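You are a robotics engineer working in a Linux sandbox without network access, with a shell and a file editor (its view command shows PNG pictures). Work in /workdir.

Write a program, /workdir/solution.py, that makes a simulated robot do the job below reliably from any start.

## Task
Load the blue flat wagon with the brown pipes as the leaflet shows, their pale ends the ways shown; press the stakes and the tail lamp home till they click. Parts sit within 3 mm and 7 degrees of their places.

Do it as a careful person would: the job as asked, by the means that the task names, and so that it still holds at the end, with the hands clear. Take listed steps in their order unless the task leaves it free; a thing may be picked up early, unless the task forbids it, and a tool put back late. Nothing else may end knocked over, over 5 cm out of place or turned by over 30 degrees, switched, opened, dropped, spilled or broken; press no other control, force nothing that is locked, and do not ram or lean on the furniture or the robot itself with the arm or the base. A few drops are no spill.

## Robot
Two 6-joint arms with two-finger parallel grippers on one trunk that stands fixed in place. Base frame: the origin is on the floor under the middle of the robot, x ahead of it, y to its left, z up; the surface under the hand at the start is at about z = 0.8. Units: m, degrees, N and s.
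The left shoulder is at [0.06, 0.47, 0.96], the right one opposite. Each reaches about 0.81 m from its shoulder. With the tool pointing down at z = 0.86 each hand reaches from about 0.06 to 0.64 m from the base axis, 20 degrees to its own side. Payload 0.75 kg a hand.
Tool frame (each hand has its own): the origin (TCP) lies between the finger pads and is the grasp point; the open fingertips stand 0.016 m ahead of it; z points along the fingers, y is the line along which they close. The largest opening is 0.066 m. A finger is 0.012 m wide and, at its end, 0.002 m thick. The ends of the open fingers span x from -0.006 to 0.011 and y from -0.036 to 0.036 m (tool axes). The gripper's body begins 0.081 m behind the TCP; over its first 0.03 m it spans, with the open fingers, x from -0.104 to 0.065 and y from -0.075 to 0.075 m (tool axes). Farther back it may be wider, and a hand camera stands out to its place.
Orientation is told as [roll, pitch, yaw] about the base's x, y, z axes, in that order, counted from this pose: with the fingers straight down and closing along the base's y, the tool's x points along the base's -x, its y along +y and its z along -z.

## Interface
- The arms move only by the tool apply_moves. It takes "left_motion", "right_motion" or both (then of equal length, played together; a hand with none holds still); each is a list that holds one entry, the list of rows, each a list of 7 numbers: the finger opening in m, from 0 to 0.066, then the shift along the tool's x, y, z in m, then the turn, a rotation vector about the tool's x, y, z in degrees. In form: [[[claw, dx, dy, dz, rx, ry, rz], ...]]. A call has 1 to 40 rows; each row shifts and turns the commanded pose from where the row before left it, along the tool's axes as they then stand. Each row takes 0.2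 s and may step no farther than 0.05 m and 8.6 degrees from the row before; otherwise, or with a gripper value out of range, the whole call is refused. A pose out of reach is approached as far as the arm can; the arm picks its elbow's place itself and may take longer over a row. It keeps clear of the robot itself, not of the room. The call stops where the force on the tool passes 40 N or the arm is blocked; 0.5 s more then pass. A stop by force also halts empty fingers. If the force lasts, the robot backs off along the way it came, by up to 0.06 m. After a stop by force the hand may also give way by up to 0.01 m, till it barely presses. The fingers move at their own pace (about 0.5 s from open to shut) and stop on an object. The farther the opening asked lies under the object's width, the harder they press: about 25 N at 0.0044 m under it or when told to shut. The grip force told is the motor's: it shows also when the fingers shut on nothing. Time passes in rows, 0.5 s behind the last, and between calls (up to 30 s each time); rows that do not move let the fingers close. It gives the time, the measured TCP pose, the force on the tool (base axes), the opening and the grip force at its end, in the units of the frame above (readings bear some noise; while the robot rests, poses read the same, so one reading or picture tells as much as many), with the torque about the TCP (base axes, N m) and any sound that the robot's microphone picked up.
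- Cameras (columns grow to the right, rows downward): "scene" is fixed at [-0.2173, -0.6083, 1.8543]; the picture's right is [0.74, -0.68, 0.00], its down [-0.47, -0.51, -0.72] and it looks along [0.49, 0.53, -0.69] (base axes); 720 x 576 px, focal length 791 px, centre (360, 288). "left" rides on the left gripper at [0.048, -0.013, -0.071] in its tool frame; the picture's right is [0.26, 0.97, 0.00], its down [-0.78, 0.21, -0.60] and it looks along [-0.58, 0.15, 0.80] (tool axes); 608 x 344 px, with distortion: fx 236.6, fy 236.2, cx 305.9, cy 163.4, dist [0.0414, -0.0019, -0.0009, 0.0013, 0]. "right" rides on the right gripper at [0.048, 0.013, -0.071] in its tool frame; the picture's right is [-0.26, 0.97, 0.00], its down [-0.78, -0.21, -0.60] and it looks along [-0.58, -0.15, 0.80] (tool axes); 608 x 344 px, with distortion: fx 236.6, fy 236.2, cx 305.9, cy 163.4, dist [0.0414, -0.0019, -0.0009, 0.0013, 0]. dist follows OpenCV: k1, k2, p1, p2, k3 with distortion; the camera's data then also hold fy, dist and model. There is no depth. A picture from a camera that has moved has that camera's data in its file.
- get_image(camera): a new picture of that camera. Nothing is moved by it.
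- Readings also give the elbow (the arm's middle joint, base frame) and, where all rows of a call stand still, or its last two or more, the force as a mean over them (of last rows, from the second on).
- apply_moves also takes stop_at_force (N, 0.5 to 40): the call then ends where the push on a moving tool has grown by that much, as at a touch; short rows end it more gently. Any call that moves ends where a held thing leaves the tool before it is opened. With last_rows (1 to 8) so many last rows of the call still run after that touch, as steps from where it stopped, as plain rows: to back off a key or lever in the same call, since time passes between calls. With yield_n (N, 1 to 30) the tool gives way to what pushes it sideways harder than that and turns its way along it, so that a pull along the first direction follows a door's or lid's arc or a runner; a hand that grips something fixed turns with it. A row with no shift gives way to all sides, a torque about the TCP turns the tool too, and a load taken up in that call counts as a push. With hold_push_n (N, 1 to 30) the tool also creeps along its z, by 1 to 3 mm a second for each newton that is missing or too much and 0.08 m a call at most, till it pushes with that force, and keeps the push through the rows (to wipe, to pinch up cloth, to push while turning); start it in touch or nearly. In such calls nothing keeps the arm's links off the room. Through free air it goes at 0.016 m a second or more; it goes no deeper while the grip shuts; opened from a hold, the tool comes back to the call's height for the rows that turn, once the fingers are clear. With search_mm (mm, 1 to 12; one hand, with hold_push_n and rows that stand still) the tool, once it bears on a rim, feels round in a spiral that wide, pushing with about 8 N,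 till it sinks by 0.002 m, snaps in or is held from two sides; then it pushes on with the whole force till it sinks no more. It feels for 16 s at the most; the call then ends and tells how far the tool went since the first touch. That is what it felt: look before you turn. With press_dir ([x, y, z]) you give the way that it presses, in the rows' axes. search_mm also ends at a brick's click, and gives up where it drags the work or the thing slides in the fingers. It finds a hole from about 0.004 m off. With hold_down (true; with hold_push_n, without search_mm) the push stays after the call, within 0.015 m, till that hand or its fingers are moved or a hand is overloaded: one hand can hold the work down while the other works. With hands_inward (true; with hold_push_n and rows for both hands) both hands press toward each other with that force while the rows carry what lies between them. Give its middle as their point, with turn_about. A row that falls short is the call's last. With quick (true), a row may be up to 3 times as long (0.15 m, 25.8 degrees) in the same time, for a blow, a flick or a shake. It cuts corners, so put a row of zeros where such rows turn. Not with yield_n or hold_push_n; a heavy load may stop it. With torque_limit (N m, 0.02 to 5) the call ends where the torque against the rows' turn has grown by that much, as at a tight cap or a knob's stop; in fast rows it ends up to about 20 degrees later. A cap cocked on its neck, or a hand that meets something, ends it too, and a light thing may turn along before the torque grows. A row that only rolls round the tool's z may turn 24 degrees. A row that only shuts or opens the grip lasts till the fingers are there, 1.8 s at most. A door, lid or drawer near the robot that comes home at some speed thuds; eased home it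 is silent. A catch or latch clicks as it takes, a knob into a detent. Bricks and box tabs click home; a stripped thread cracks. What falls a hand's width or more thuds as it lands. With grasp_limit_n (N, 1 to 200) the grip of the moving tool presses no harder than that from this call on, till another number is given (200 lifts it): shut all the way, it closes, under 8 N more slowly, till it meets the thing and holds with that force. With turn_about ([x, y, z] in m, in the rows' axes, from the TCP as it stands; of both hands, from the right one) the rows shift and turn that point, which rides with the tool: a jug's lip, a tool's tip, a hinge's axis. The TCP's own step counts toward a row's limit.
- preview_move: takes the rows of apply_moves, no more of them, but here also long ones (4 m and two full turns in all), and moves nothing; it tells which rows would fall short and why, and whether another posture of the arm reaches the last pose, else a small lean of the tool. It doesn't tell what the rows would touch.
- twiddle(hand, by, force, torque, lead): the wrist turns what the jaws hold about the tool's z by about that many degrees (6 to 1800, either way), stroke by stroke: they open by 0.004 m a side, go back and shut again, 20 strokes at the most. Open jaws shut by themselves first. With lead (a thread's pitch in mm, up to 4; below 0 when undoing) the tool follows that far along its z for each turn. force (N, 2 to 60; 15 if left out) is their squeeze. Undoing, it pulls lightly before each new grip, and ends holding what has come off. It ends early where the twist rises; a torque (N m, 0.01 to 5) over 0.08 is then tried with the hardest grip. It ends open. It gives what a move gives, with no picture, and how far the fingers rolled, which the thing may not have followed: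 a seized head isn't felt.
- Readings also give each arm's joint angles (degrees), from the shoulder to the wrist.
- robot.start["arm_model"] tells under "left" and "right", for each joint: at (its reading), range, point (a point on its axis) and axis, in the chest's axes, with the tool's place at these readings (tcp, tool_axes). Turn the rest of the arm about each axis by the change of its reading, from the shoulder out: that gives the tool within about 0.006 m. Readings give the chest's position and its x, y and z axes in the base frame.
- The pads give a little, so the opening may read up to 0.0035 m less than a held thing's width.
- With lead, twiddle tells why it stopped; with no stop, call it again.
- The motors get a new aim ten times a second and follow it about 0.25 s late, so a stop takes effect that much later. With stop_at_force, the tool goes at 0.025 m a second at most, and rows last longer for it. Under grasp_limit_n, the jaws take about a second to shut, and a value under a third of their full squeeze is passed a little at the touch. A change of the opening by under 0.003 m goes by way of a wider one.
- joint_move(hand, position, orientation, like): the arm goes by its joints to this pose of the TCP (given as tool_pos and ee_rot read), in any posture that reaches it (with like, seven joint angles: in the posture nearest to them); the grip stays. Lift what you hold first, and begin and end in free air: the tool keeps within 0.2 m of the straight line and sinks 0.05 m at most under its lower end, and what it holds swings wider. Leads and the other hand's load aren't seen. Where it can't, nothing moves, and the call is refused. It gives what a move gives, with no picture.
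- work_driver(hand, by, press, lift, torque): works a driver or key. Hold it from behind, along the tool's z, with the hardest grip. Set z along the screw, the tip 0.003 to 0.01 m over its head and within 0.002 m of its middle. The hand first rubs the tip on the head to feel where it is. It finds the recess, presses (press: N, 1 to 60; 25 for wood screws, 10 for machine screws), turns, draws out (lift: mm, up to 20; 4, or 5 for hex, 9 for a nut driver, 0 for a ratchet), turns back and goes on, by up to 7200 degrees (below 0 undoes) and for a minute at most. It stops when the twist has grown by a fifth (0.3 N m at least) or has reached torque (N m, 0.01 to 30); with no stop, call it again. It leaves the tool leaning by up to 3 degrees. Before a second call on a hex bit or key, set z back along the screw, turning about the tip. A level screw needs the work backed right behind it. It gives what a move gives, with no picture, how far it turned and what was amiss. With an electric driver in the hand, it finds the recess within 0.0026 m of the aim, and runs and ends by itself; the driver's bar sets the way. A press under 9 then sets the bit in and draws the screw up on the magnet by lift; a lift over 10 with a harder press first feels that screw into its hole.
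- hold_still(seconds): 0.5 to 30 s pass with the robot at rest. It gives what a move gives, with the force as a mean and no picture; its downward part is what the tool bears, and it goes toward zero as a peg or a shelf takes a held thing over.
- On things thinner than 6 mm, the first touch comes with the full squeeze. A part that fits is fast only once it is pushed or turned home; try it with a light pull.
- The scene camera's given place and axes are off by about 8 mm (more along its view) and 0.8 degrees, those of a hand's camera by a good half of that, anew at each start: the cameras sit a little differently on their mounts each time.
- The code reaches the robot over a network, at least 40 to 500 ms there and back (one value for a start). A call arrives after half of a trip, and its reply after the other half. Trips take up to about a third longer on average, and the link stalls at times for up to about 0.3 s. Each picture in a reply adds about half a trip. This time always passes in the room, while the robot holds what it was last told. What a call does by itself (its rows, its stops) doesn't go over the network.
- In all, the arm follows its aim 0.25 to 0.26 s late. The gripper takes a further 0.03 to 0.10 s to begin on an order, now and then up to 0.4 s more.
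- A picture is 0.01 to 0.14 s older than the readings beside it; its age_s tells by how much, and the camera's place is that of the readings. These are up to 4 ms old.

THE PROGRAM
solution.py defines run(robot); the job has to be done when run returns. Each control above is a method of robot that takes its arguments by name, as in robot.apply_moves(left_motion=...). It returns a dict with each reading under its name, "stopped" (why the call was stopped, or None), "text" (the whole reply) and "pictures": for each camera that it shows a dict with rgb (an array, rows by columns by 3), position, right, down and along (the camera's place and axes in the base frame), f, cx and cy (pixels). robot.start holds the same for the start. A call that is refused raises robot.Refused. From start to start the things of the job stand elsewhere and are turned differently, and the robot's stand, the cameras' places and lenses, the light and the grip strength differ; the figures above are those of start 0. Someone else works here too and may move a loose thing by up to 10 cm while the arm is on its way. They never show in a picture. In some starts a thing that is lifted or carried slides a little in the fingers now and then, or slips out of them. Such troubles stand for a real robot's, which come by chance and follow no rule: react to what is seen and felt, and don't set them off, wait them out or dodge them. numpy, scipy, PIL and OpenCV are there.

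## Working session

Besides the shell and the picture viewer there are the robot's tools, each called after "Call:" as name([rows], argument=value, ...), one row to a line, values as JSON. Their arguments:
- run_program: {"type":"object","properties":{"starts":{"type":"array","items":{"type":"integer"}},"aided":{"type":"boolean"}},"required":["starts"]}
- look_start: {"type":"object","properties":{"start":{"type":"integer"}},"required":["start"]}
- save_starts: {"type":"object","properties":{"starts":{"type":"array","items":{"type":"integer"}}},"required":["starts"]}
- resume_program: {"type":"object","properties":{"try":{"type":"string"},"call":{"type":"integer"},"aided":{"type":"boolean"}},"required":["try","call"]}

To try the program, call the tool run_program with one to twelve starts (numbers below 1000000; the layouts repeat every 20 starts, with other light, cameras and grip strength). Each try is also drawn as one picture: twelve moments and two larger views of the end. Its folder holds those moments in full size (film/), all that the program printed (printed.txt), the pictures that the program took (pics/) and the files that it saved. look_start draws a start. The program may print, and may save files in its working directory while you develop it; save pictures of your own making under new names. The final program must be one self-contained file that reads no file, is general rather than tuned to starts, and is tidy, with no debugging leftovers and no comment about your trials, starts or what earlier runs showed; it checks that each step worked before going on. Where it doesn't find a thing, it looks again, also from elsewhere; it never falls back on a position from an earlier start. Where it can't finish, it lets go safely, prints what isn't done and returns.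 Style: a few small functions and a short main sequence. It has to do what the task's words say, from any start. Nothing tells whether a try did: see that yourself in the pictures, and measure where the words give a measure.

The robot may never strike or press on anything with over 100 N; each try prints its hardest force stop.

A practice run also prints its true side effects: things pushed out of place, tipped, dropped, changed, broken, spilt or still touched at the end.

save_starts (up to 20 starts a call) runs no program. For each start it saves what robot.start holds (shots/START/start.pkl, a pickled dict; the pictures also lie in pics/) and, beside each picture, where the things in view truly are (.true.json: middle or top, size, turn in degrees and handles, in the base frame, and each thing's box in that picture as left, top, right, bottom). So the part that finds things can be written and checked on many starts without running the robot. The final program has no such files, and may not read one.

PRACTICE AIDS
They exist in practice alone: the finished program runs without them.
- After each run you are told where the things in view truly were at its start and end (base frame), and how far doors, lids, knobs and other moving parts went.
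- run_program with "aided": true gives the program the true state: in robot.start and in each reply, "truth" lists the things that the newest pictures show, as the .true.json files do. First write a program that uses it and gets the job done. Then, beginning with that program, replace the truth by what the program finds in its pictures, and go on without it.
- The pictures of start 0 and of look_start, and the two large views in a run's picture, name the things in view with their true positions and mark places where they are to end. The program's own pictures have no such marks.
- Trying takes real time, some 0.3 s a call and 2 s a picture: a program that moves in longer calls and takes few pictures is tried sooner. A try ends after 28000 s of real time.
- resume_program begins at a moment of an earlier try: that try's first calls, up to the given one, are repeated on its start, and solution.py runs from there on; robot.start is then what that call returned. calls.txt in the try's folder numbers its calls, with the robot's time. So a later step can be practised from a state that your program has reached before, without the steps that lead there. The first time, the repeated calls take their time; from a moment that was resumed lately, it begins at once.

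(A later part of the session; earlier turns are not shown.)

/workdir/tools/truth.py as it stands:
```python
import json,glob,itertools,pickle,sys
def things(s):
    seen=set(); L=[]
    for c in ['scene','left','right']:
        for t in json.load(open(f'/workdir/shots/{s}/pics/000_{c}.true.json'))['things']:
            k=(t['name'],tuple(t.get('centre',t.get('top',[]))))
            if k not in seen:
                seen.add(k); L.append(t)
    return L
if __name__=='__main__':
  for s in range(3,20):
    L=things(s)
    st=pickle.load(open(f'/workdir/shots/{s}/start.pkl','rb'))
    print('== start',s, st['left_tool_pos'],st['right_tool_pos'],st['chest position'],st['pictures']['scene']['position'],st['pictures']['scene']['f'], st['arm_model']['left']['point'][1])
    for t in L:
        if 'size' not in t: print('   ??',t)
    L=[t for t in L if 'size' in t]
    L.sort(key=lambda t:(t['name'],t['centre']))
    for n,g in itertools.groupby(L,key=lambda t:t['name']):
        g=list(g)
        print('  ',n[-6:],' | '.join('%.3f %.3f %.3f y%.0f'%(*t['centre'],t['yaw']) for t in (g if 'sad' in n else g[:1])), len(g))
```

View /tmp/a.png

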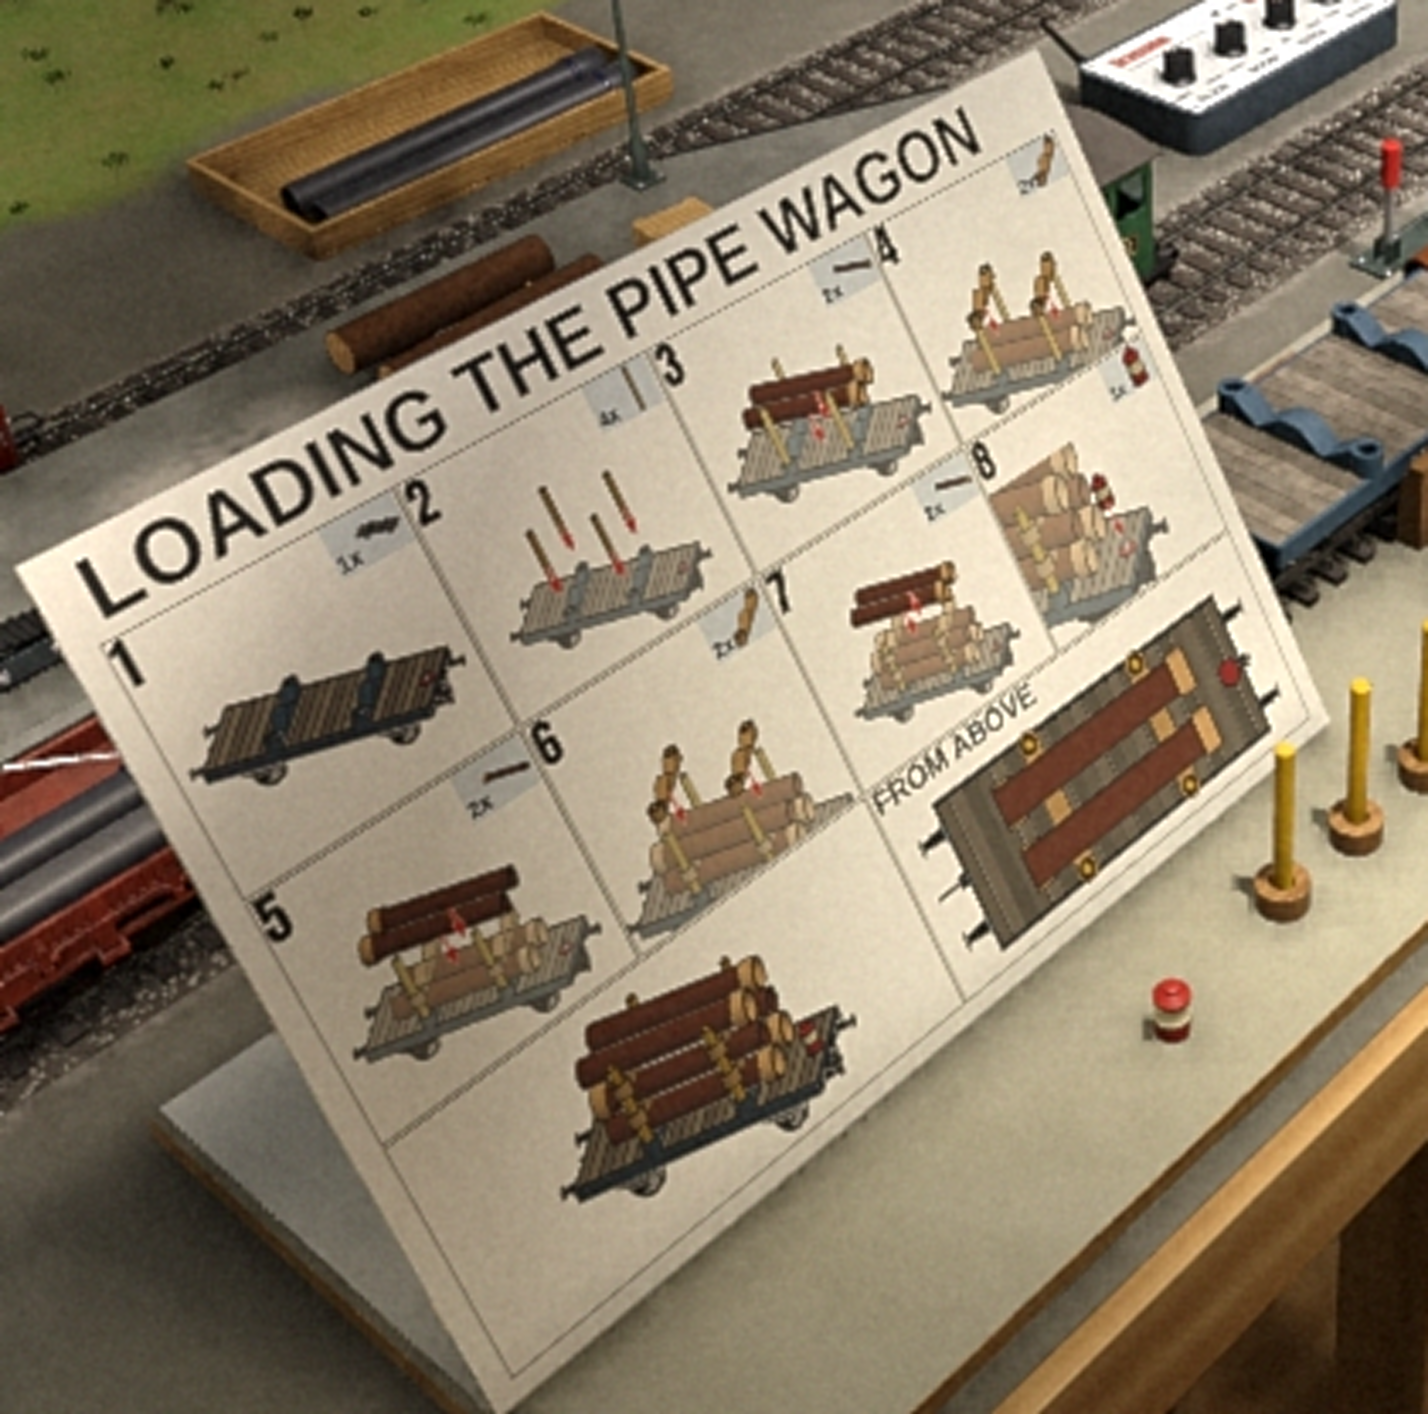

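```bash
cd /workdir; cat > tools/leaf.py <<'E'
import cv2,numpy as np,pickle
ref=cv2.imread('/workdir/shots/2/pics/000_scene.png')
src=np.float32([[18/3.4,568/3.4+160],[1037/3.4,50/3.4+160],[1330/3.4,720/3.4+160],[505/3.4,1414/3.4+160]])
W,H=720,500
Hr=cv2.getPerspectiveTransform(src,np.float32([[0,0],[W,0],[W,H],[0,H]]))
R=cv2.warpPerspective(ref,Hr,(W,H),flags=cv2.INTER_CUBIC)
sift=cv2.SIFT_create()
def feats(im):
    return sift.detectAndCompute(cv2.cvtColor(im,cv2.COLOR_BGR2GRAY),None)
import sys; sys.path.insert(0,'/workdir/tools')
from truth import things
def off(s):
    p=[t['centre'] for t in things(s) if t['name']=='brown pipe']; p.sort(); return np.array([p[0][0],p[0][1],0])
def cam(s): return pickle.load(open(f'/workdir/shots/{s}/start.pkl','rb'))['pictures']['scene']
def ray(c,uv): return c['along']+c['right']*(uv[0]-c['cx'])/c['f']+c['down']*(uv[1]-c['cy'])/c['f']
def proj(c,P):
    d=P-c['position']; return np.stack([c['cx']+c['f']*(d@c['right'])/(d@c['along']),c['cy']+c['f']*(d@c['down'])/(d@c['along'])],-1)
c=cam(2)
b=[c['position']+ray(c,u)*(0.814-c['position'][2])/ray(c,u)[2] for u in src[2:]]
print(b)
# top corners: same y as the bottom ones
t=[c['position']+ray(c,u)*(y-c['position'][1])/ray(c,u)[1] for u,y in zip(src[:2],(b[1][1],b[0][1]))]
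print(t, off(2))
P=np.array(t+b)-off(2)
out=[]
for s in range(20):
    c=cam(s); im=c['rgb'][:,:,::-1]
    uv=proj(c,P+off(s)).astype(np.float32)
    Hs=cv2.getPerspectiveTransform(uv,np.float32([[0,0],[W,0],[W,H],[0,H]]))
    o=cv2.warpPerspective(im,Hs,(W,H),flags=cv2.INTER_CUBIC); cv2.putText(o,str(s),(5,490),0,1,(0,0,255),2); out.append(o)
sel=[1,4,8,11,13,15,17,18,14]
cv2.imwrite('/tmp/a.png',np.vstack([np.hstack([out[i] for i in sel[k*3:k*3+3]]) for k in range(3)]))
E
python3 tools/leaf.py
```

```text
[array([0.44069204, 0.27127211, 0.814     ]), array([0.44092643, 0.69355963, 0.814     ])]
[array([0.59787506, 0.69355963, 1.07030601]), array([0.59206729, 0.27127211, 1.07431312])] [ 0.38 -0.08  0.  ]
```

View /tmp/a.png

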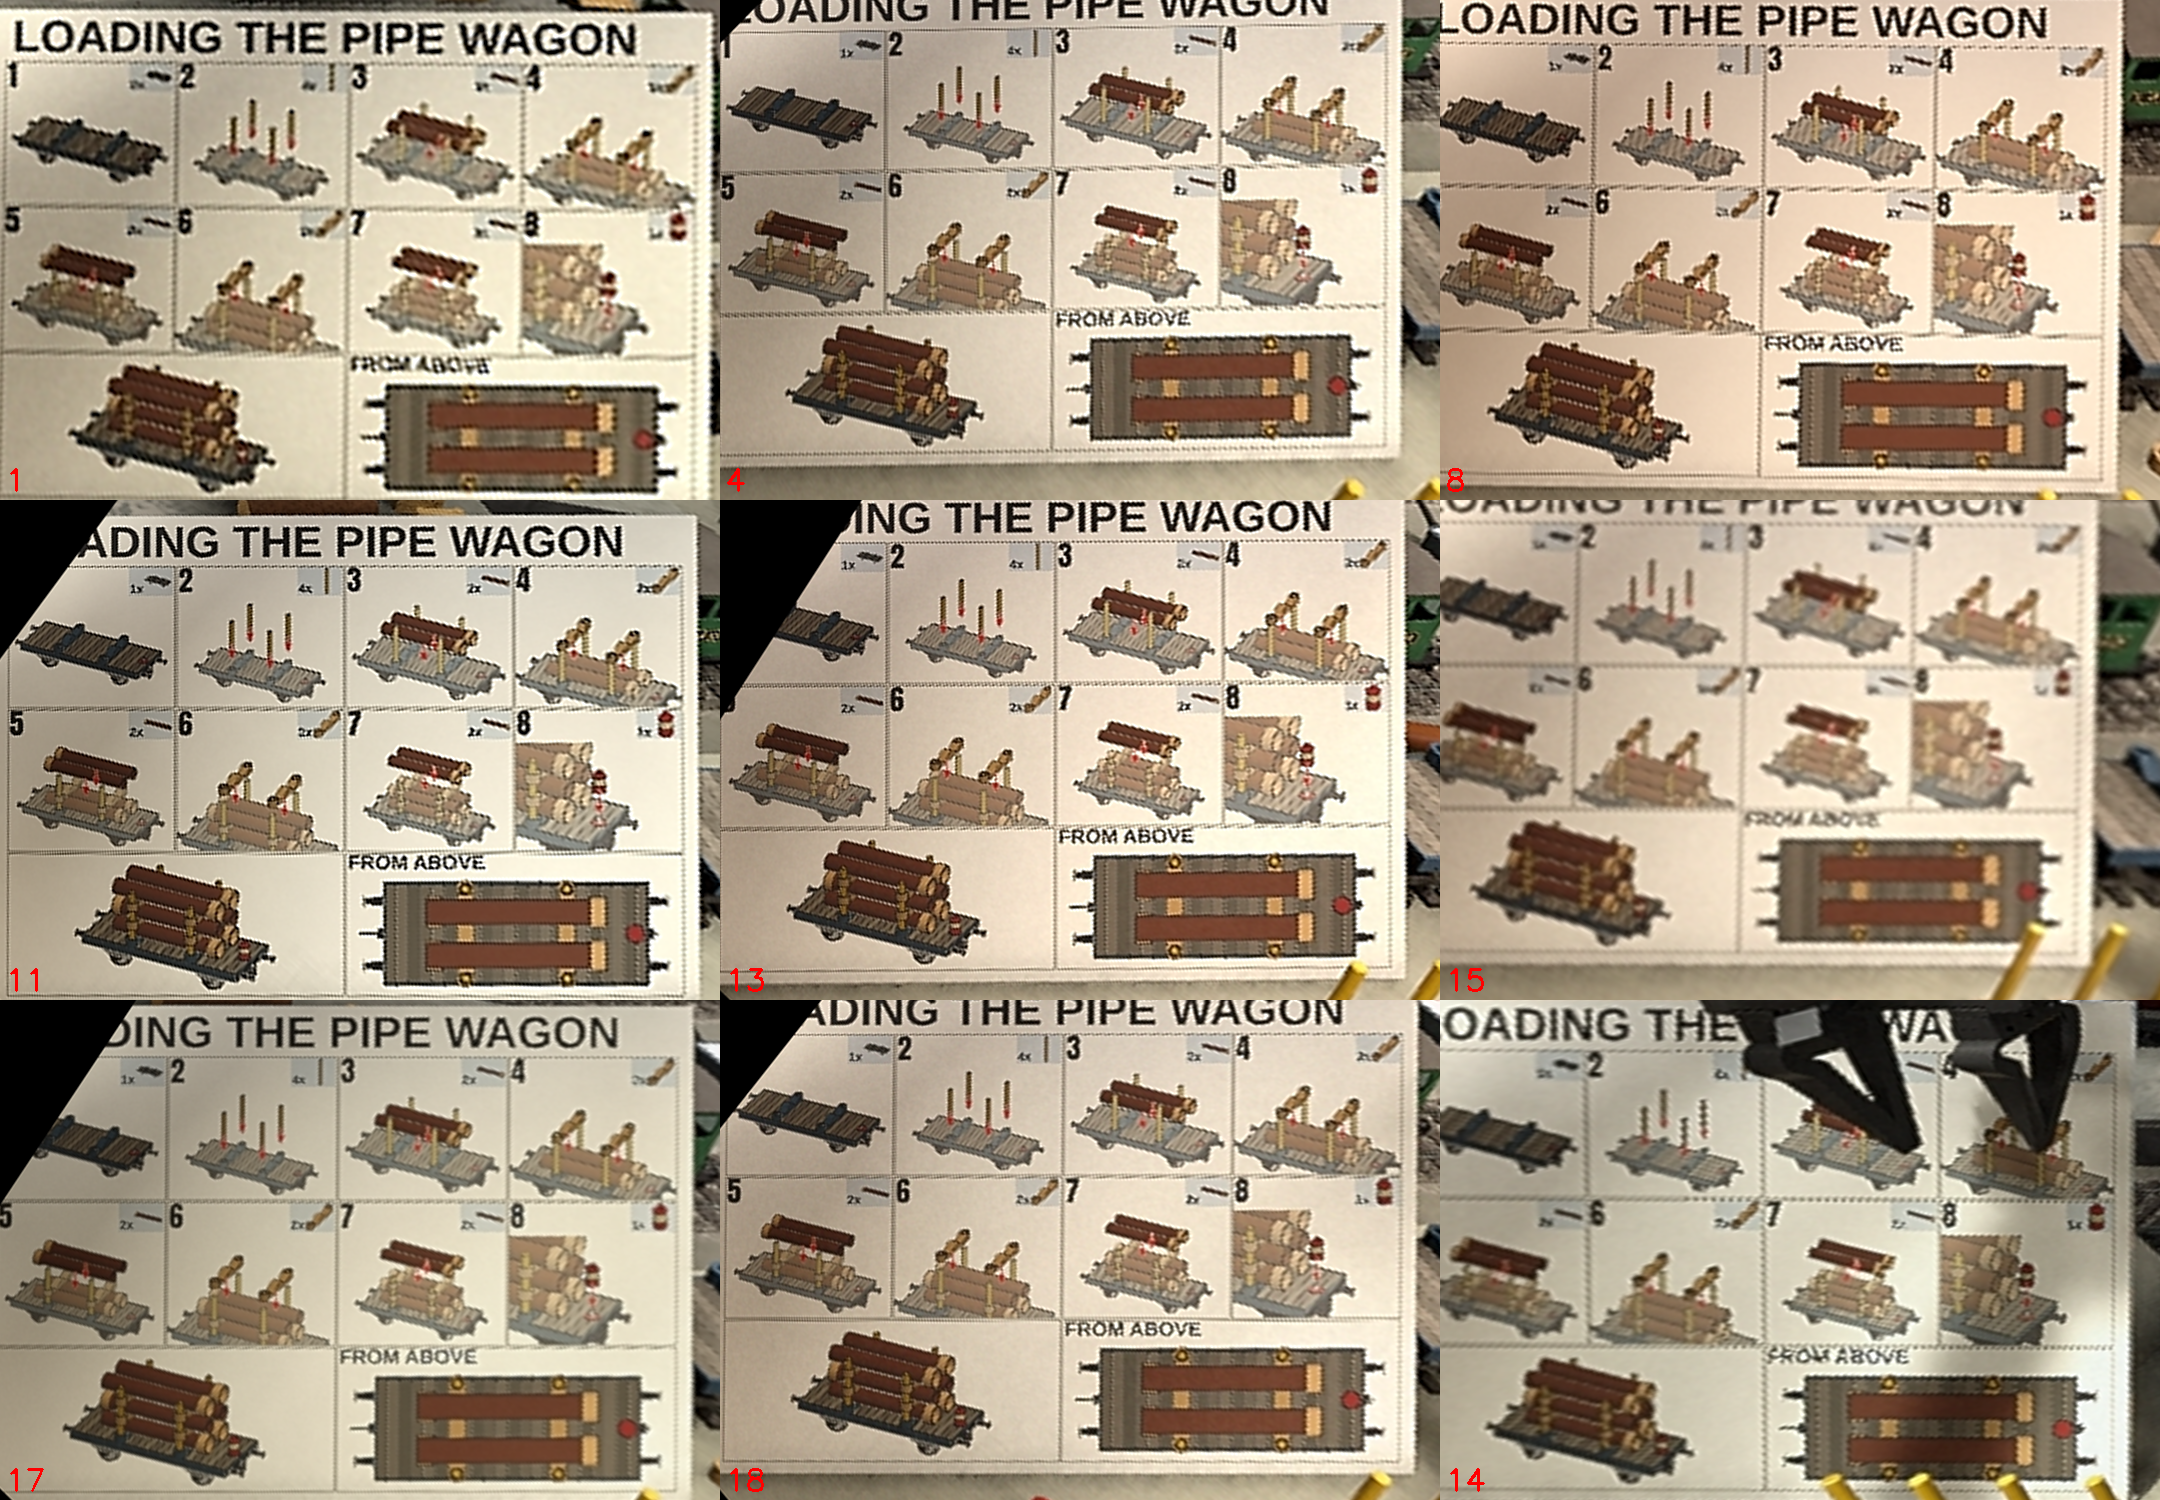

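```bash
cd /workdir; mkdir -p dev; cat > dev/base.py <<'E'
import numpy as np, pickle, time, os, cv2
from scipy.spatial.transform import Rotation as Rot
R0=np.diag([-1.,1,-1])
def rpy(r,p,y): return Rot.from_euler('xyz',[r,p,y],degrees=True).as_matrix()@R0
def torpy(R): return Rot.from_matrix(R@R0.T).as_euler('xyz',degrees=True)
class Dev:
    def __init__(s,robot):
        s.r=robot; s.last=robot.start; s.log=[('start',{},robot.start)]
        s.cmd={h:s.meas(h) for h in('left','right')}
        for h in s.cmd: s.cmd[h]=(s.cmd[h][0],rpy(0,0,0))
        s.grip={h:robot.start[h+'_width'] for h in s.cmd}
    def meas(s,h): return np.array(s.last[h+'_tool_pos']),rpy(*s.last[h+'_ee_rot'])
    def call(s,name,**k):
        r=getattr(s.r,name)(**k); s.log.append((name,k,r))
        if 'left_tool_pos' in r: s.last=r
        return r
    def rows(s,h,p,R,g,step=0.03,ang=6):
        p0,Ra=s.cmd[h]; rv=Rot.from_matrix(Ra.T@R).as_rotvec()
        n=int(max(1,np.ceil(np.linalg.norm(p-p0)/step),np.ceil(np.degrees(np.linalg.norm(rv))/ang)))
        out=[]
        for i in range(n):
            Ri=Ra@Rot.from_rotvec(rv*i/n).as_matrix()
            out.append([g,*map(float,Ri.T@(p-p0)/n),*map(float,np.degrees(rv/n))])
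        return out
    def go(s,h,p,R=None,g=None,step=0.03,**k):
        p=np.array(p,float); R=s.cmd[h][1] if R is None else R
        if g is not None: s.grip[h]=g
        rows=s.rows(h,p,R,s.grip[h],step)
        for i in range(0,len(rows),40):
            r=s.call('apply_moves',**{h+'_motion':[rows[i:i+40]]},**k)
        s.cmd[h]=(p,R)
        m=s.meas(h)
        print(h,'t',r['time'],'cmd',p.round(4),torpy(R).round(1),'err',((m[0]-p)*1e3).round(1),np.degrees(Rot.from_matrix(m[1]@R.T).as_rotvec()).round(1),'F',r[h+'_contact_force'],'w',r[h+'_width'],r['stopped'])
        return r
    def pic(s,c): return s.call('get_image',camera=c)
    def save(s): pickle.dump(s.log,open('log.pkl','wb'))
E
cat > dev/e1.py <<'E'
def run(robot):
    d=Dev(robot)
    print(os.getcwd(), os.listdir('.'), os.path.exists('/workdir/dev'))
    try:
        r=d.call('preview_move',left_motion=[[[0.066,-0.5,0,0,0,0,0]]]); print(r)
        r=d.go('left',d.cmd['left'][0]); print(r['text'], r.keys(), r['pictures'].keys())
        d.go('left',d.cmd['left'][0]); d.go('left',d.cmd['left'][0])
        d.go('right',[0.3,-0.3,1.08])
        W=np.array([0.442,0.096,0])
        for p,e in [((-0.12,0,1.0),(0,0,0)),((-0.06,0,0.96),(0,0,0)),((-0.03,0.0,0.92),(0,0,0)),((-0.03,-0.07,0.92),(0,0,0)),((-0.04,0.035,0.92),(0,0,0)),((0.02,0,0.92),(0,25,0)),((0.02,-0.06,0.92),(0,25,0)),((-0.09,0,0.93),(0,-20,0)),((-0.02,0,0.93),(0,0,-45)),((0,0,0.93),(0,0,-90)),((0,-0.05,0.92),(0,0,-90)),((-0.1,-0.05,0.9),(0,0,-45)),((-0.13,0,0.88),(0,0,0)),((-0.13,0,0.96),(0,0,0)),((-0.15,0.13,0.94),(0,0,0)),((-0.14,0.26,0.95),(0,0,0)),((-0.14,0.28,0.88),(0,0,0)),((-0.14,0.28,1.0),(0,0,0))]:
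            d.go('left',W+p,rpy(*e)); r=d.pic('left')
        print(r['text'])
        d.pic('scene')
        for p,e in [((-0.1,-0.226,0.95),(0,0,0)),((-0.1,-0.226,0.89),(0,0,0)),((-0.1,-0.226,0.9),(0,0,90)),((-0.04,-0.16,0.92),(15,0,90)),((-0.04,-0.1,0.94),(25,0,60)),((-0.04,-0.2,1.05),(0,0,60))]:
            d.go('right',W+p,rpy(*e)); r=d.pic('right')
        # small steps
        p=np.array([0.3,0.1,1.0]); d.go('left',p,rpy(0,0,0)); p=W+[-0.02,0,0.96]; d.go('left',p)
        for ax in range(3):
            for k in [1,1,1,1,1,1,-1,-1,-1,-1,-1,-1]:
                p=p+np.eye(3)[ax]*0.002*k; d.go('left',p)
    finally: d.save()
E
cat dev/base.py dev/e1.py > solution.py
```

```text
(no output)
```

Call:
run_program(starts=[3], aided=true)

```text
start 3: the program ran to its end; ended at 78 s after 92 calls; force stops 0; side effects: none; picture: runs/003_start3/film.png
truly, at the start (base frame, m): brown pipe middle [0.28, -0.13, 0.83], turned -90.0 degrees; brown pipe middle [0.327, -0.13, 0.83], turned -90.0 degrees; wooden saddle middle [0.346, 0.174, 0.82], turned 163.0 degrees; wooden saddle middle [0.314, 0.08, 0.82], turned -90.0 degrees; brown pipe middle [0.374, -0.13, 0.83], turned -90.0 degrees; brown pipe middle [0.421, -0.13, 0.83], turned -90.0 degrees; wooden saddle middle [0.314, 0.032, 0.82], turned -90.0 degrees; wooden saddle middle [0.314, -0.016, 0.82], turned -90.0 degrees; brown pipe middle [0.468, -0.13, 0.83], turned -90.0 degrees; brown pipe middle [0.515, -0.13, 0.83], turned -90.0 degrees; yellow stake middle [0.3, 0.325, 0.854], turned -90.0 degrees; yellow stake middle [0.3, 0.279, 0.854], turned -90.0 degrees; yellow stake middle [0.3, 0.233, 0.854], turned -90.0 degrees; yellow stake middle [0.3, 0.187, 0.854], turned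 -90.0 degrees; red tail lamp middle [0.314, 0.362, 0.826], turned -169.0 degrees; blue flat wagon first wheelset middle [0.442, 0.161, 0.837], turned to -0.0 degrees (shut 0.0, open 360.0)
truly, at the end (base frame, m): brown pipe middle [0.28, -0.13, 0.83], turned -90.0 degrees; brown pipe middle [0.327, -0.13, 0.83], turned -90.0 degrees; wooden saddle middle [0.346, 0.174, 0.82], turned 163.0 degrees; wooden saddle middle [0.314, 0.08, 0.82], turned -90.0 degrees; brown pipe middle [0.374, -0.13, 0.83], turned -90.0 degrees; brown pipe middle [0.421, -0.13, 0.83], turned -90.0 degrees; wooden saddle middle [0.314, 0.032, 0.82], turned -90.0 degrees; wooden saddle middle [0.314, -0.016, 0.82], turned -90.0 degrees; brown pipe middle [0.468, -0.13, 0.83], turned -90.0 degrees; brown pipe middle [0.515, -0.13, 0.83], turned -90.0 degrees; yellow stake middle [0.3, 0.325, 0.854], turned -90.0 degrees; yellow stake middle [0.3, 0.279, 0.854], turned -90.0 degrees; yellow stake middle [0.3, 0.233, 0.854], turned -90.0 degrees; yellow stake middle [0.302, 0.182, 0.854], turned -94.0 degrees; red tail lamp middle [0.314, 0.362, 0.826], turned -169.0 degrees; blue flat wagon middle [0.442, 0.096, 0.855], turned -90.0 degrees
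truly, parts that move: blue flat wagon first wheelset turns from 0 (shut) to 360 (open) degrees: -0 at the start, -0 to -0 on the way, 0 at the end; blue flat wagon second wheelset turns from 0 (shut) to 360 (open) degrees: 0 at the start, 0 to 0 on the way, 0 at the end; signal arm turns from 0 (shut) to 45 (open) degrees: -0 at the start, -0 to -0 on the way, -0 at the end
] [0. 0. 0.] err [-19.6  66.2 -12. ] [ 1.3 -3.9 -0.2] F [3.8, -3.5, 0.3] w 0.066 None
left t 63.0 cmd [0.422 0.106 0.96 ] [0. 0. 0.] err [-19.7  66.7 -11.6] [ 1.3 -4.  -0.3] F [3.0, -4.0, -0.4] w 0.066 None
left t 63.8 cmd [0.422 0.108 0.96 ] [0. 0. 0.] err [-19.7  66.4 -11.4] [ 1.3 -4.  -0.3] F [3.8, -3.9, 0.1] w 0.066 None
left t 64.5 cmd [0.422 0.106 0.96 ] [0. 0. 0.] err [-19.8  68.5 -11.3] [ 1.3 -3.9 -0.3] F [0.9, -2.1, -0.3] w 0.066 None
left t 65.3 cmd [0.422 0.104 0.96 ] [0. 0. 0.] err [-19.8  70.5 -11.2] [ 1.3 -4.  -0.3] F [-0.5, -0.4, -0.9] w 0.066 None
left t 66.0 cmd [0.422 0.102 0.96 ] [0. 0. 0.] err [-19.   71.7  -9.7] [ 1.2 -4.1 -0.2] F [-1.8, 2.1, -1.3] w 0.066 None
left t 66.8 cmd [0.422 0.1   0.96 ] [0. 0. 0.] err [-18.4  72.8  -8.1] [ 1.  -4.2  0. ] F [-2.1, 2.6, -1.3] w 0.066 None
left t 67.6 cmd [0.422 0.098 0.96 ] [0. 0. 0.] err [-18.4  72.   -5.1] [ 0.8 -4.4  0. ] F [-3.2, 4.0, -0.4] w 0.066 None
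left t 68.3 cmd [0.422 0.096 0.96 ] [0. 0. 0.] err [-18.1  73.2  -5.2] [ 0.8 -4.5  0. ] F [-2.9, 3.3, -0.6] w 0.066 None
left t 69.1 cmd [0.422 0.096 0.962] [0. 0. 0.] err [-18.1  73.   -6.5] [ 0.9 -4.4  0. ] F [-3.0, 2.9, -0.7] w 0.066 None
left t 69.8 cmd [0.422 0.096 0.964] [0. 0. 0.] err [-18.4  72.8  -7.5] [ 1.  -4.3  0. ] F [-2.2, 3.6, -1.3] w 0.066 None
left t 70.6 cmd [0.422 0.096 0.966] [0. 0. 0.] err [-18.6  73.2  -8.5] [ 1.1 -4.2  0. ] F [-1.5, 2.7, -0.7] w 0.066 None
left t 71.4 cmd [0.422 0.096 0.968] [0. 0. 0.] err [-18.7  73.   -9.1] [ 1.2 -4.1  0. ] F [-1.5, 0.9, -1.2] w 0.066 None
left t 72.2 cmd [0.422 0.096 0.97 ] [0. 0. 0.] err [-18.9  73.2  -9.8] [ 1.2 -4.   0. ] F [-1.7, 1.9, -1.9] w 0.066 None
left t 72.9 cmd [0.422 0.096 0.972] [0. 0. 0.] err [-18.8  73.  -10.3] [ 1.3 -4.   0. ] F [-0.8, 1.3, -1.4] w 0.066 None
left t 73.7 cmd [0.422 0.096 0.97 ] [0. 0. 0.] err [-18.6  72.8  -8.1] [ 1.2 -4.   0. ] F [-0.6, 1.6, -0.3] w 0.066 None
left t 74.5 cmd [0.422 0.096 0.968] [0. 0. 0.] err [-17.4  71.5  -6.1] [ 0.9 -4.4  0. ] F [1.5, -0.1, 1.1] w 0.066 None
left t 75.2 cmd [0.422 0.096 0.966] [0. 0. 0.] err [-16.5  70.5  -4.2] [ 0.6 -4.7  0. ] F [1.2, -0.4, 1.1] w 0.066 None
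left t 76.0 cmd [0.422 0.096 0.964] [0. 0. 0.] err [-16.3  70.2  -2.8] [ 0.5 -4.8  0. ] F [0.6, -0.4, 1.4] w 0.066 None
left t 76.7 cmd [0.422 0.096 0.962] [0. 0. 0.] err [-16.   69.9  -1.3] [ 0.4 -4.9  0. ] F [0.4, 0.0, 2.0] w 0.066 None
left t 77.5 cmd [0.422 0.096 0.96 ] [0. 0. 0.] err [-16.6  70.4  -1.2] [ 0.5 -4.8  0. ] F [1.3, -0.3, 1.1] w 0.066 None
```

```bash
cd /workdir; ls runs/003_start3 runs/003_start3/pics | head -50; head -c 9000 runs/003_start3/printed.txt
```

```text
runs/003_start3:
calls.txt
film
film.png
log.pkl
pics
printed.txt
solution.py

runs/003_start3/pics:
000_left.json
000_left.png
000_right.json
000_right.png
000_scene.json
000_scene.png
008_left.json
008_left.png
010_left.json
010_left.png
012_left.json
012_left.png
014_left.json
014_left.png
017_left.json
017_left.png
019_left.json
019_left.png
021_left.json
021_left.png
023_left.json
023_left.png
026_left.json
026_left.png
028_left.json
028_left.png
030_left.json
030_left.png
033_left.json
033_left.png
035_left.json
035_left.png
037_left.json
037_left.png
040_left.json
040_left.png
042_left.json
042_left.png
044_left.json
044_left.png
/workdir/runs/003_start3 ['.link', 'solution.py', 'printed.txt', 'pics'] True
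{'stopped': None, 'text': 'left hand would fall short: row 1 (row 1: the arm is stretched; short by 0.333 m and 0.0 degrees; no clear posture reaches the last pose from here)', 'left hand would fall short': 'row 1 (row 1: the arm is stretched; short by 0.333 m and 0.0 degrees; no clear posture reaches the last pose from here)', 'truth': [{'name': 'brown pipe', 'centre': [0.28, -0.13, 0.83], 'size': [0.15, 0.025, 0.026], 'yaw': -90.0, 'tilt': 0, 'foot_top_z': [0.817, 0.843]}, {'name': 'brown pipe', 'centre': [0.327, -0.13, 0.83], 'size': [0.15, 0.025, 0.026], 'yaw': -90.0, 'tilt': 0, 'foot_top_z': [0.817, 0.843]}, {'name': 'wooden saddle', 'centre': [0.346, 0.174, 0.82], 'size': [0.014, 0.09, 0.012], 'yaw': 163.0, 'tilt': 0, 'foot_top_z': [0.814, 0.826]}, {'name': 'wooden saddle', 'centre': [0.314, 0.08, 0.82], 'size': [0.014, 0.09, 0.012], 'yaw': -90.0, 'tilt': 0, 'foot_top_z': [0.814, 0.826]}, {'name': 'brown pipe', 'centre': [0.374, -0.13, 0.83], 'size': [0.15, 0.025, 0.026], 'yaw': -90.0, 'tilt': 0, 'foot_top_z': [0.817, 0.843]}, {'name': 'brown pipe', 'centre': [0.421, -0.13, 0.83], 'size': [0.15, 0.025, 0.026], 'yaw': -90.0, 'tilt': 0, 'foot_top_z': [0.817, 0.843]}, {'name': 'wooden saddle', 'centre': [0.314, 0.032, 0.82], 'size': [0.014, 0.09, 0.012], 'yaw': -90.0, 'tilt': 0, 'foot_top_z': [0.814, 0.826]}, {'name': 'wooden saddle', 'centre': [0.314, -0.016, 0.82], 'size': [0.014, 0.09, 0.012], 'yaw': -90.0, 'tilt': 0, 'foot_top_z': [0.814, 0.826]}, {'name': 'brown pipe', 'centre': [0.468, -0.13, 0.83], 'size': [0.15, 0.025, 0.026], 'yaw': -90.0, 'tilt': 0, 'foot_top_z': [0.817, 0.843]}, {'name': 'brown pipe', 'centre': [0.515, -0.13, 0.83], 'size': [0.15, 0.025, 0.026], 'yaw': -90.0, 'tilt': 0, 'foot_top_z': [0.817, 0.843]}, {'name': 'yellow stake', 'centre': [0.3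, 0.325, 0.854], 'size': [0.008, 0.008, 0.08], 'yaw': -90.0, 'tilt': 0, 'foot_top_z': [0.814, 0.894]}, {'name': 'yellow stake', 'centre': [0.3, 0.279, 0.854], 'size': [0.008, 0.008, 0.08], 'yaw': -90.0, 'tilt': 0, 'foot_top_z': [0.814, 0.894]}, {'name': 'yellow stake', 'centre': [0.3, 0.233, 0.854], 'size': [0.008, 0.008, 0.08], 'yaw': -90.0, 'tilt': 0, 'foot_top_z': [0.814, 0.894]}, {'name': 'yellow stake', 'centre': [0.3, 0.187, 0.854], 'size': [0.008, 0.008, 0.08], 'yaw': -90.0, 'tilt': 0, 'foot_top_z': [0.814, 0.894]}, {'name': 'red tail lamp', 'centre': [0.314, 0.362, 0.826], 'size': [0.014, 0.014, 0.024], 'yaw': -169.0, 'tilt': 0, 'foot_top_z': [0.814, 0.838]}, {'name': 'blue flat wagon first wheelset', 'centre': [0.442, 0.161, 0.837], 'moves': 'turns', 'axis': [1.0, 0.0, 0.0], 'pivot': [0.442, 0.161, 0.837], 'now': -0.0, 'shut_open': [0.0, 360.0]}], 'pictures': {}}
left t 0.8 cmd [0.3512 0.2277 1.0651] [0. 0. 0.] err [0.2 0.3 0. ] [ 0.8  0.8 -0. ] F [0.3, 0.9, 0.0] w 0.066 None
time: 0.8
left_tool_pos: [0.3514, 0.228, 1.0651]
left_ee_rot: [0.8, 0.8, 0.0]
left_contact_force: [0.3, 0.9, 0.0]
left_mean force: [-0.93, 1.14, -0.41]
left_ft_torque: [-0.08, -0.01, -0.03]
left_width: 0.066
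left_finger_force: 0.1
left_joint angles: [39.7, 4.6, 0.0, 83.4, -0.1, 93.2, 39.7]
left_elbow: [0.124, 0.4169, 1.2541]
right_tool_pos: [0.2803, -0.0696, 1.1023]
right_ee_rot: [-1.0, 0.6, 0.4]
right_contact_force: [1.4, 1.0, -0.2]
right_mean force: [0.81, 0.67, 1.01]
right_ft_torque: [-0.02, 0.06, 0.02]
right_width: 0.066
right_finger_force: 0.0
right_joint angles: [61.1, 23.7, 0.0, 48.5, 0.1, 108.9, 60.7]
right_elbow: [0.1449, -0.316, 1.211]
left joints allow a turn about the tool's z of: [210.0, -130.0]
chest position: [0.0001, 0.0, 0.96]
chest axes: [[1.0, 0.0, 0.0], [0.0, 1.0, 0.0], [0.0, 0.0, 1.0]] dict_keys(['stopped', 'text', 'time', 'left_tool_pos', 'left_ee_rot', 'left_contact_force', 'left_mean force', 'left_ft_torque', 'left_width', 'left_finger_force', 'left_joint angles', 'left_elbow', 'right_tool_pos', 'right_ee_rot', 'right_contact_force', 'right_mean force', 'right_ft_torque', 'right_width', 'right_finger_force', 'right_joint angles', 'right_elbow', "left joints allow a turn about the tool's z of", 'chest position', 'chest axes', 'truth', 'pictures']) dict_keys([])
left t 1.6 cmd [0.3512 0.2277 1.0651] [0. 0. 0.] err [0.2 0.3 0. ] [ 0.8  0.8 -0. ] F [-1.4, 0.3, -1.4] w 0.066 None
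left t 2.4 cmd [0.3512 0.2277 1.0651] [0. 0. 0.] err [0.2 0.3 0. ] [ 0.8  0.8 -0. ] F [-1.2, 1.7, -1.2] w 0.066 None
right t 4.5 cmd [ 0.3  -0.3   1.08] [0. 0. 0.] err [2.7 0.5 2.6] [-0.5  0.7  0.3] F [2.4, 2.1, 2.3] w 0.066 None
left t 6.1 cmd [0.322 0.096 1.   ] [0. 0. 0.] err [-0.6  4.3 -0.9] [ 1.1  0.9 -0. ] F [-2.5, 3.9, -1.2] w 0.066 None
left t 7.5 cmd [0.382 0.096 0.96 ] [0. 0. 0.] err [-3.5  2.4 -0.9] [1.1 1.  0.1] F [-3.9, 3.6, -0.9] w 0.066 None
left t 8.5 cmd [0.412 0.096 0.92 ] [0. 0. 0.] err [-4.1  2.2 -1.2] [1.1 1.1 0.2] F [-4.0, 4.4, 0.1] w 0.066 None
left t 9.7 cmd [0.412 0.026 0.92 ] [0. 0. 0.] err [ 0.4  4.2 -3.1] [ 1.   0.9 -0. ] F [-5.1, 6.2, -1.5] w 0.066 None
left t 11.2 cmd [0.402 0.131 0.92 ] [0. 0. 0.] err [-2.6 -0.4 -9.7] [1.4 1.5 0.2] F [4.3, -4.3, -0.8] w 0.066 None
left t 12.8 cmd [0.462 0.096 0.92 ] [ 0. 25.  0.] err [-14.6   7.2  -0.5] [ 0.7 -4.9 -0.6] F [-1.7, 2.1, -0.2] w 0.066 None
left t 13.7 cmd [0.462 0.036 0.92 ] [ 0. 25.  0.] err [-15.2  67.2  -1.1] [ 0.9 -4.6 -0.5] F [-1.9, 1.6, 0.0] w 0.066 None
left t 16.1 cmd [0.352 0.096 0.93 ] [  0. -20.   0.] err [-14.1  70.  -14.8] [ 1.2 -3.9  0.1] F [2.7, -2.9, -0.9] w 0.066 None
left t 18.6 cmd [0.422 0.096 0.93 ] [  0.   0. -45.] err [-18.5  69.2  -5.3] [ 0.8 -4.3 -0.1] F [-3.1, 2.8, -0.7] w 0.066 None
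left t 20.8 cmd [0.442 0.096 0.93 ] [  0.   0. -90.] err [-19.3  68.7  -3.6] [ 0.7 -4.3 -0.1] F [-3.5, 2.6, 0.0] w 0.066 None
left t 21.9 cmd [0.442 0.046 0.92 ] [  0.   0. -90.] err [-15.8  71.7  -5.1] [ 0.7 -4.2 -0.2] F [-3.7, 4.6, -0.7] w 0.066 None
left t 24.1 cmd [0.342 0.046 0.9  ] [  0.   0. -45.] err [-10.   72.1 -18.2] [ 1.5 -4.1 -0.3] F [4.1, -4.0, -0.9] w 0.066 None
left t 26.4 cmd [0.312 0.096 0.88 ] [0. 0. 0.] err [ -6.9  68.  -14.2] [ 0.8 -4.8 -0.7] F [6.4, -5.1, 1.2] w 0.0658 None
left t 27.6 cmd [0.312 0.096 0.96 ] [0. 0. 0.] err [-16.7  73.2 -21.8] [ 1.8 -4.2  0.3] F [0.7, -0.4, -1.0] w 0.066 None
left t 29.3 cmd [0.292 0.226 0.94 ] [0. 0. 0.] err [-16.5  67.7 -14.6] [ 0.8 -4.6 -0.2] F [1.3, -2.4, -0.9] w 0.066 None
left t 30.9 cmd [0.302 0.356 0.95 ] [0. 0. 0.] err [-16.8  66.9 -11.2] [ 0.2 -4.7 -0.2] F [2.8, -0.7, -0.1] w 0.066 None
left t 32.3 cmd [0.302 0.376 0.88 ] [0. 0. 0.] err [-10.8  67.1  -6.5] [ 0.1 -5.1 -0.2] F [0.5, -1.2, 1.5] w 0.066 None
left t 33.8 cmd [0.302 0.376 1.   ] [0. 0. 0.] err [-24.   69.1 -17.1] [ 0.2 -4.   0.2] F [0.0, 0.5, -1.2] w 0.066 None
taken
right t 36.2 cmd [ 0.342 -0.13   0.95 ] [0. 0. 0.] err [-4.1 -5.9  1. ] [-1.   1.1  0.4] F [-2.4, -3.2, -1.1] w 0.066 None
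right t 37.2 cmd [ 0.342 -0.13   0.89 ] [0. 0. 0.] err [-1.1 -2.2  6.5] [-0.3  0.4  0.3] F [0.9, 0.5, 1.4] w 0.066 None
right t 40.8 cmd [ 0.342 -0.13   0.9  ] [ 0.  0. 90.] err [-3.5 -5.6 -4.6] [-1.3  1.2 -0.1] F [-0.7, -0.9, -2.0] w 0.066 None
right t 42.3 cmd [ 0.402 -0.064  0.92 ] [15.  0. 90.] err [-4.9 -1.4 -1.3] [-1.1  0.6  1. ] F [-5.0, -5.3, -1.2] w 0.066 None
right t 43.9 cmd [ 0.402 -0.004  0.94 ] [25.  0. 60.] err [ -5.2 -25.9 -10. ] [-1.7 -3.2 13.5] F [-3.2, -2.8, 0.0] w 0.066 None
right t 45.7 cmd [ 0.402 -0.104  1.05 ] [ 0.  0. 60.] err [ 11.9 -19.  -14.4] [-2.  -2.3 13.1] F [5.8, 6.5, 2.1] w 0.066 None
left t 48.4 cmd [0.3 0.1 1. ] [0. 0. 0.] err [-21.3  72.7 -16.1] [ 0.9 -4.7 -0.1] F [-1.7, 3.9, -1.6] w 0.066 None
left t 49.9 cmd [0.422 0.096 0.96 ] [0. 0. 0.] err [-22.   70.7  -5.1] [ 0.9 -4.5 -0.1] F [-3.7, 2.6, -0.2] w 0.066 None
left t 50.7 cmd [0.424 0.096 0.96 ] [0. 0. 0.] err [-22.2  68.8  -5.1] [ 0.8 -4.5 -0.3] F [-4.2, 2.4, -0.7] w 0.066 None
left t 51.5 cmd [0.426 0.096 0.96 ] [0. 0. 0.] err [-22.1  68.9  -4.9] [ 0.8 -4.5 -0.3] F [-2.5, 2.7, -1.1] w 0.066 None
left t 52.3 cmd [0.428 0.096 0.96 ] [0. 0. 0.] err [-21.7  68.3  -4.9] [ 0.8 -4.5 -0.2] F [-4.1, 3.3, -1.0] w 0.066 None
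left t 53.1 cmd [0.43  0.096 0.96 ] [0. 0. 0.] err [-21.8  68.5  -4.1] [ 0.8 -4.5 -0.2] F [-3.6, 2.6, -1.0] w 0.066 None
left t 53.8 cmd [0.432 0.096 0.96 ] [0. 0. 0.] err [-22.2  68.2  -4.7] [ 0.8 -4.5 -0.2] F [-4.6, 3.0, -1.3] w 0.066 None
left t 54.6 cmd [0.434 0.096 0.96 ] [0. 0. 0.] err [-21.4  68.5  -4.1] [ 0.8 -4.5 -0.3] F [-4.1, 3.2, -1.0] w 0.066 None
left t 55.4 cmd [0.432 0.096 0.96 ] [0. 0. 0.] err [-19.3  68.6  -4.1] [ 0.8 -4.5 -0.3] F [-2.2, 1.4, 0.3] w 0.066 None
left t 56.1 cmd [0.43  0.096 0.96 ] [0. 0. 0.] err [-17.4  68.7  -5.1] [ 0.8 -4.5 -0.3] F [2.8, -1.3, 2.1] w 0.066 None
left t 56.9 cmd [0.428 0.096 0.96 ] [0. 0. 0.] err [-16.3  69.3  -6.1] [ 0.9 -4.4 -0.2] F [2.2, -1.9, 0.4] w 0.066 None
left t 57.7 cmd [0.426 0.096 0.96 ] [0. 0. 0.] err [-15.8  70.4  -8.7] [ 1.1 -4.2 -0.1] F [3.8, -2.6, -0.2] w 0.066 None
left t 58.4 cmd [0.424 0.096 0.96 ] [0. 0. 0.] err [-15.7  70.5 -11.4] [ 1.3 -4.   0. ] F [
```

View /workdir/runs/003_start3/film.png

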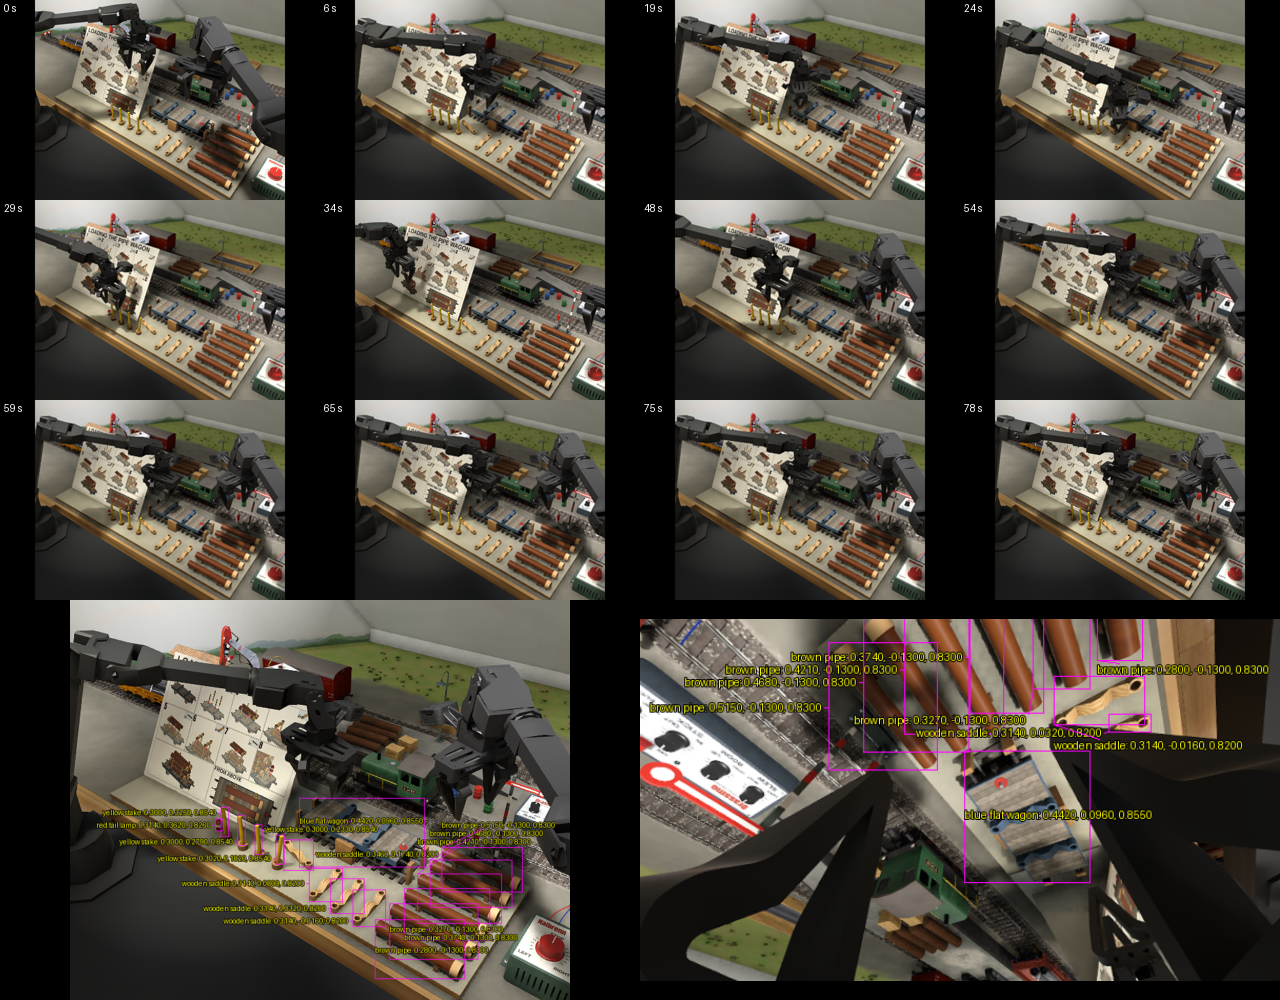

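```bash
cd /workdir; cat > tools/mont.py <<'E'
import cv2,numpy as np,sys,glob,os
def mont(files,out,cols=3,scale=1.0,rot=False):
    ims=[]
    for f in files:
        im=cv2.imread(f) if isinstance(f,str) else f
        if rot: im=im[::-1,::-1].copy()
        im=cv2.resize(im,None,fx=scale,fy=scale,interpolation=cv2.INTER_CUBIC)
        if isinstance(f,str): cv2.putText(im,os.path.basename(f)[:-4],(5,20),0,0.6,(0,255,255),2)
        ims.append(im)
    h=max(i.shape[0] for i in ims); w=max(i.shape[1] for i in ims)
    ims=[cv2.copyMakeBorder(i,0,h-i.shape[0],0,w-i.shape[1],0) for i in ims]
    while len(ims)%cols: ims.append(np.zeros_like(ims[0]))
    cv2.imwrite(out,np.vstack([np.hstack(ims[i:i+cols]) for i in range(0,len(ims),cols)]))
if __name__=='__main__':
    mont(sys.argv[3:],'/tmp/a.png',int(sys.argv[1]),float(sys.argv[2]))
E
cd runs/003_start3/pics; python3 /workdir/tools/mont.py 3 1 0[0-4]?_left.png; ls *right.png; cat ../calls.txt | head -12
```

```text
000_right.png
049_right.png
051_right.png
054_right.png
056_right.png
058_right.png
060_right.png
1 0.1 s preview_move
2 0.8 s apply_moves
3 1.6 s apply_moves
4 2.4 s apply_moves
5 4.5 s apply_moves
6 6.1 s apply_moves
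7 6.3 s get_image
8 7.5 s apply_moves
9 7.5 s get_image
10 8.5 s apply_moves
11 8.6 s get_image
12 9.7 s apply_moves
```

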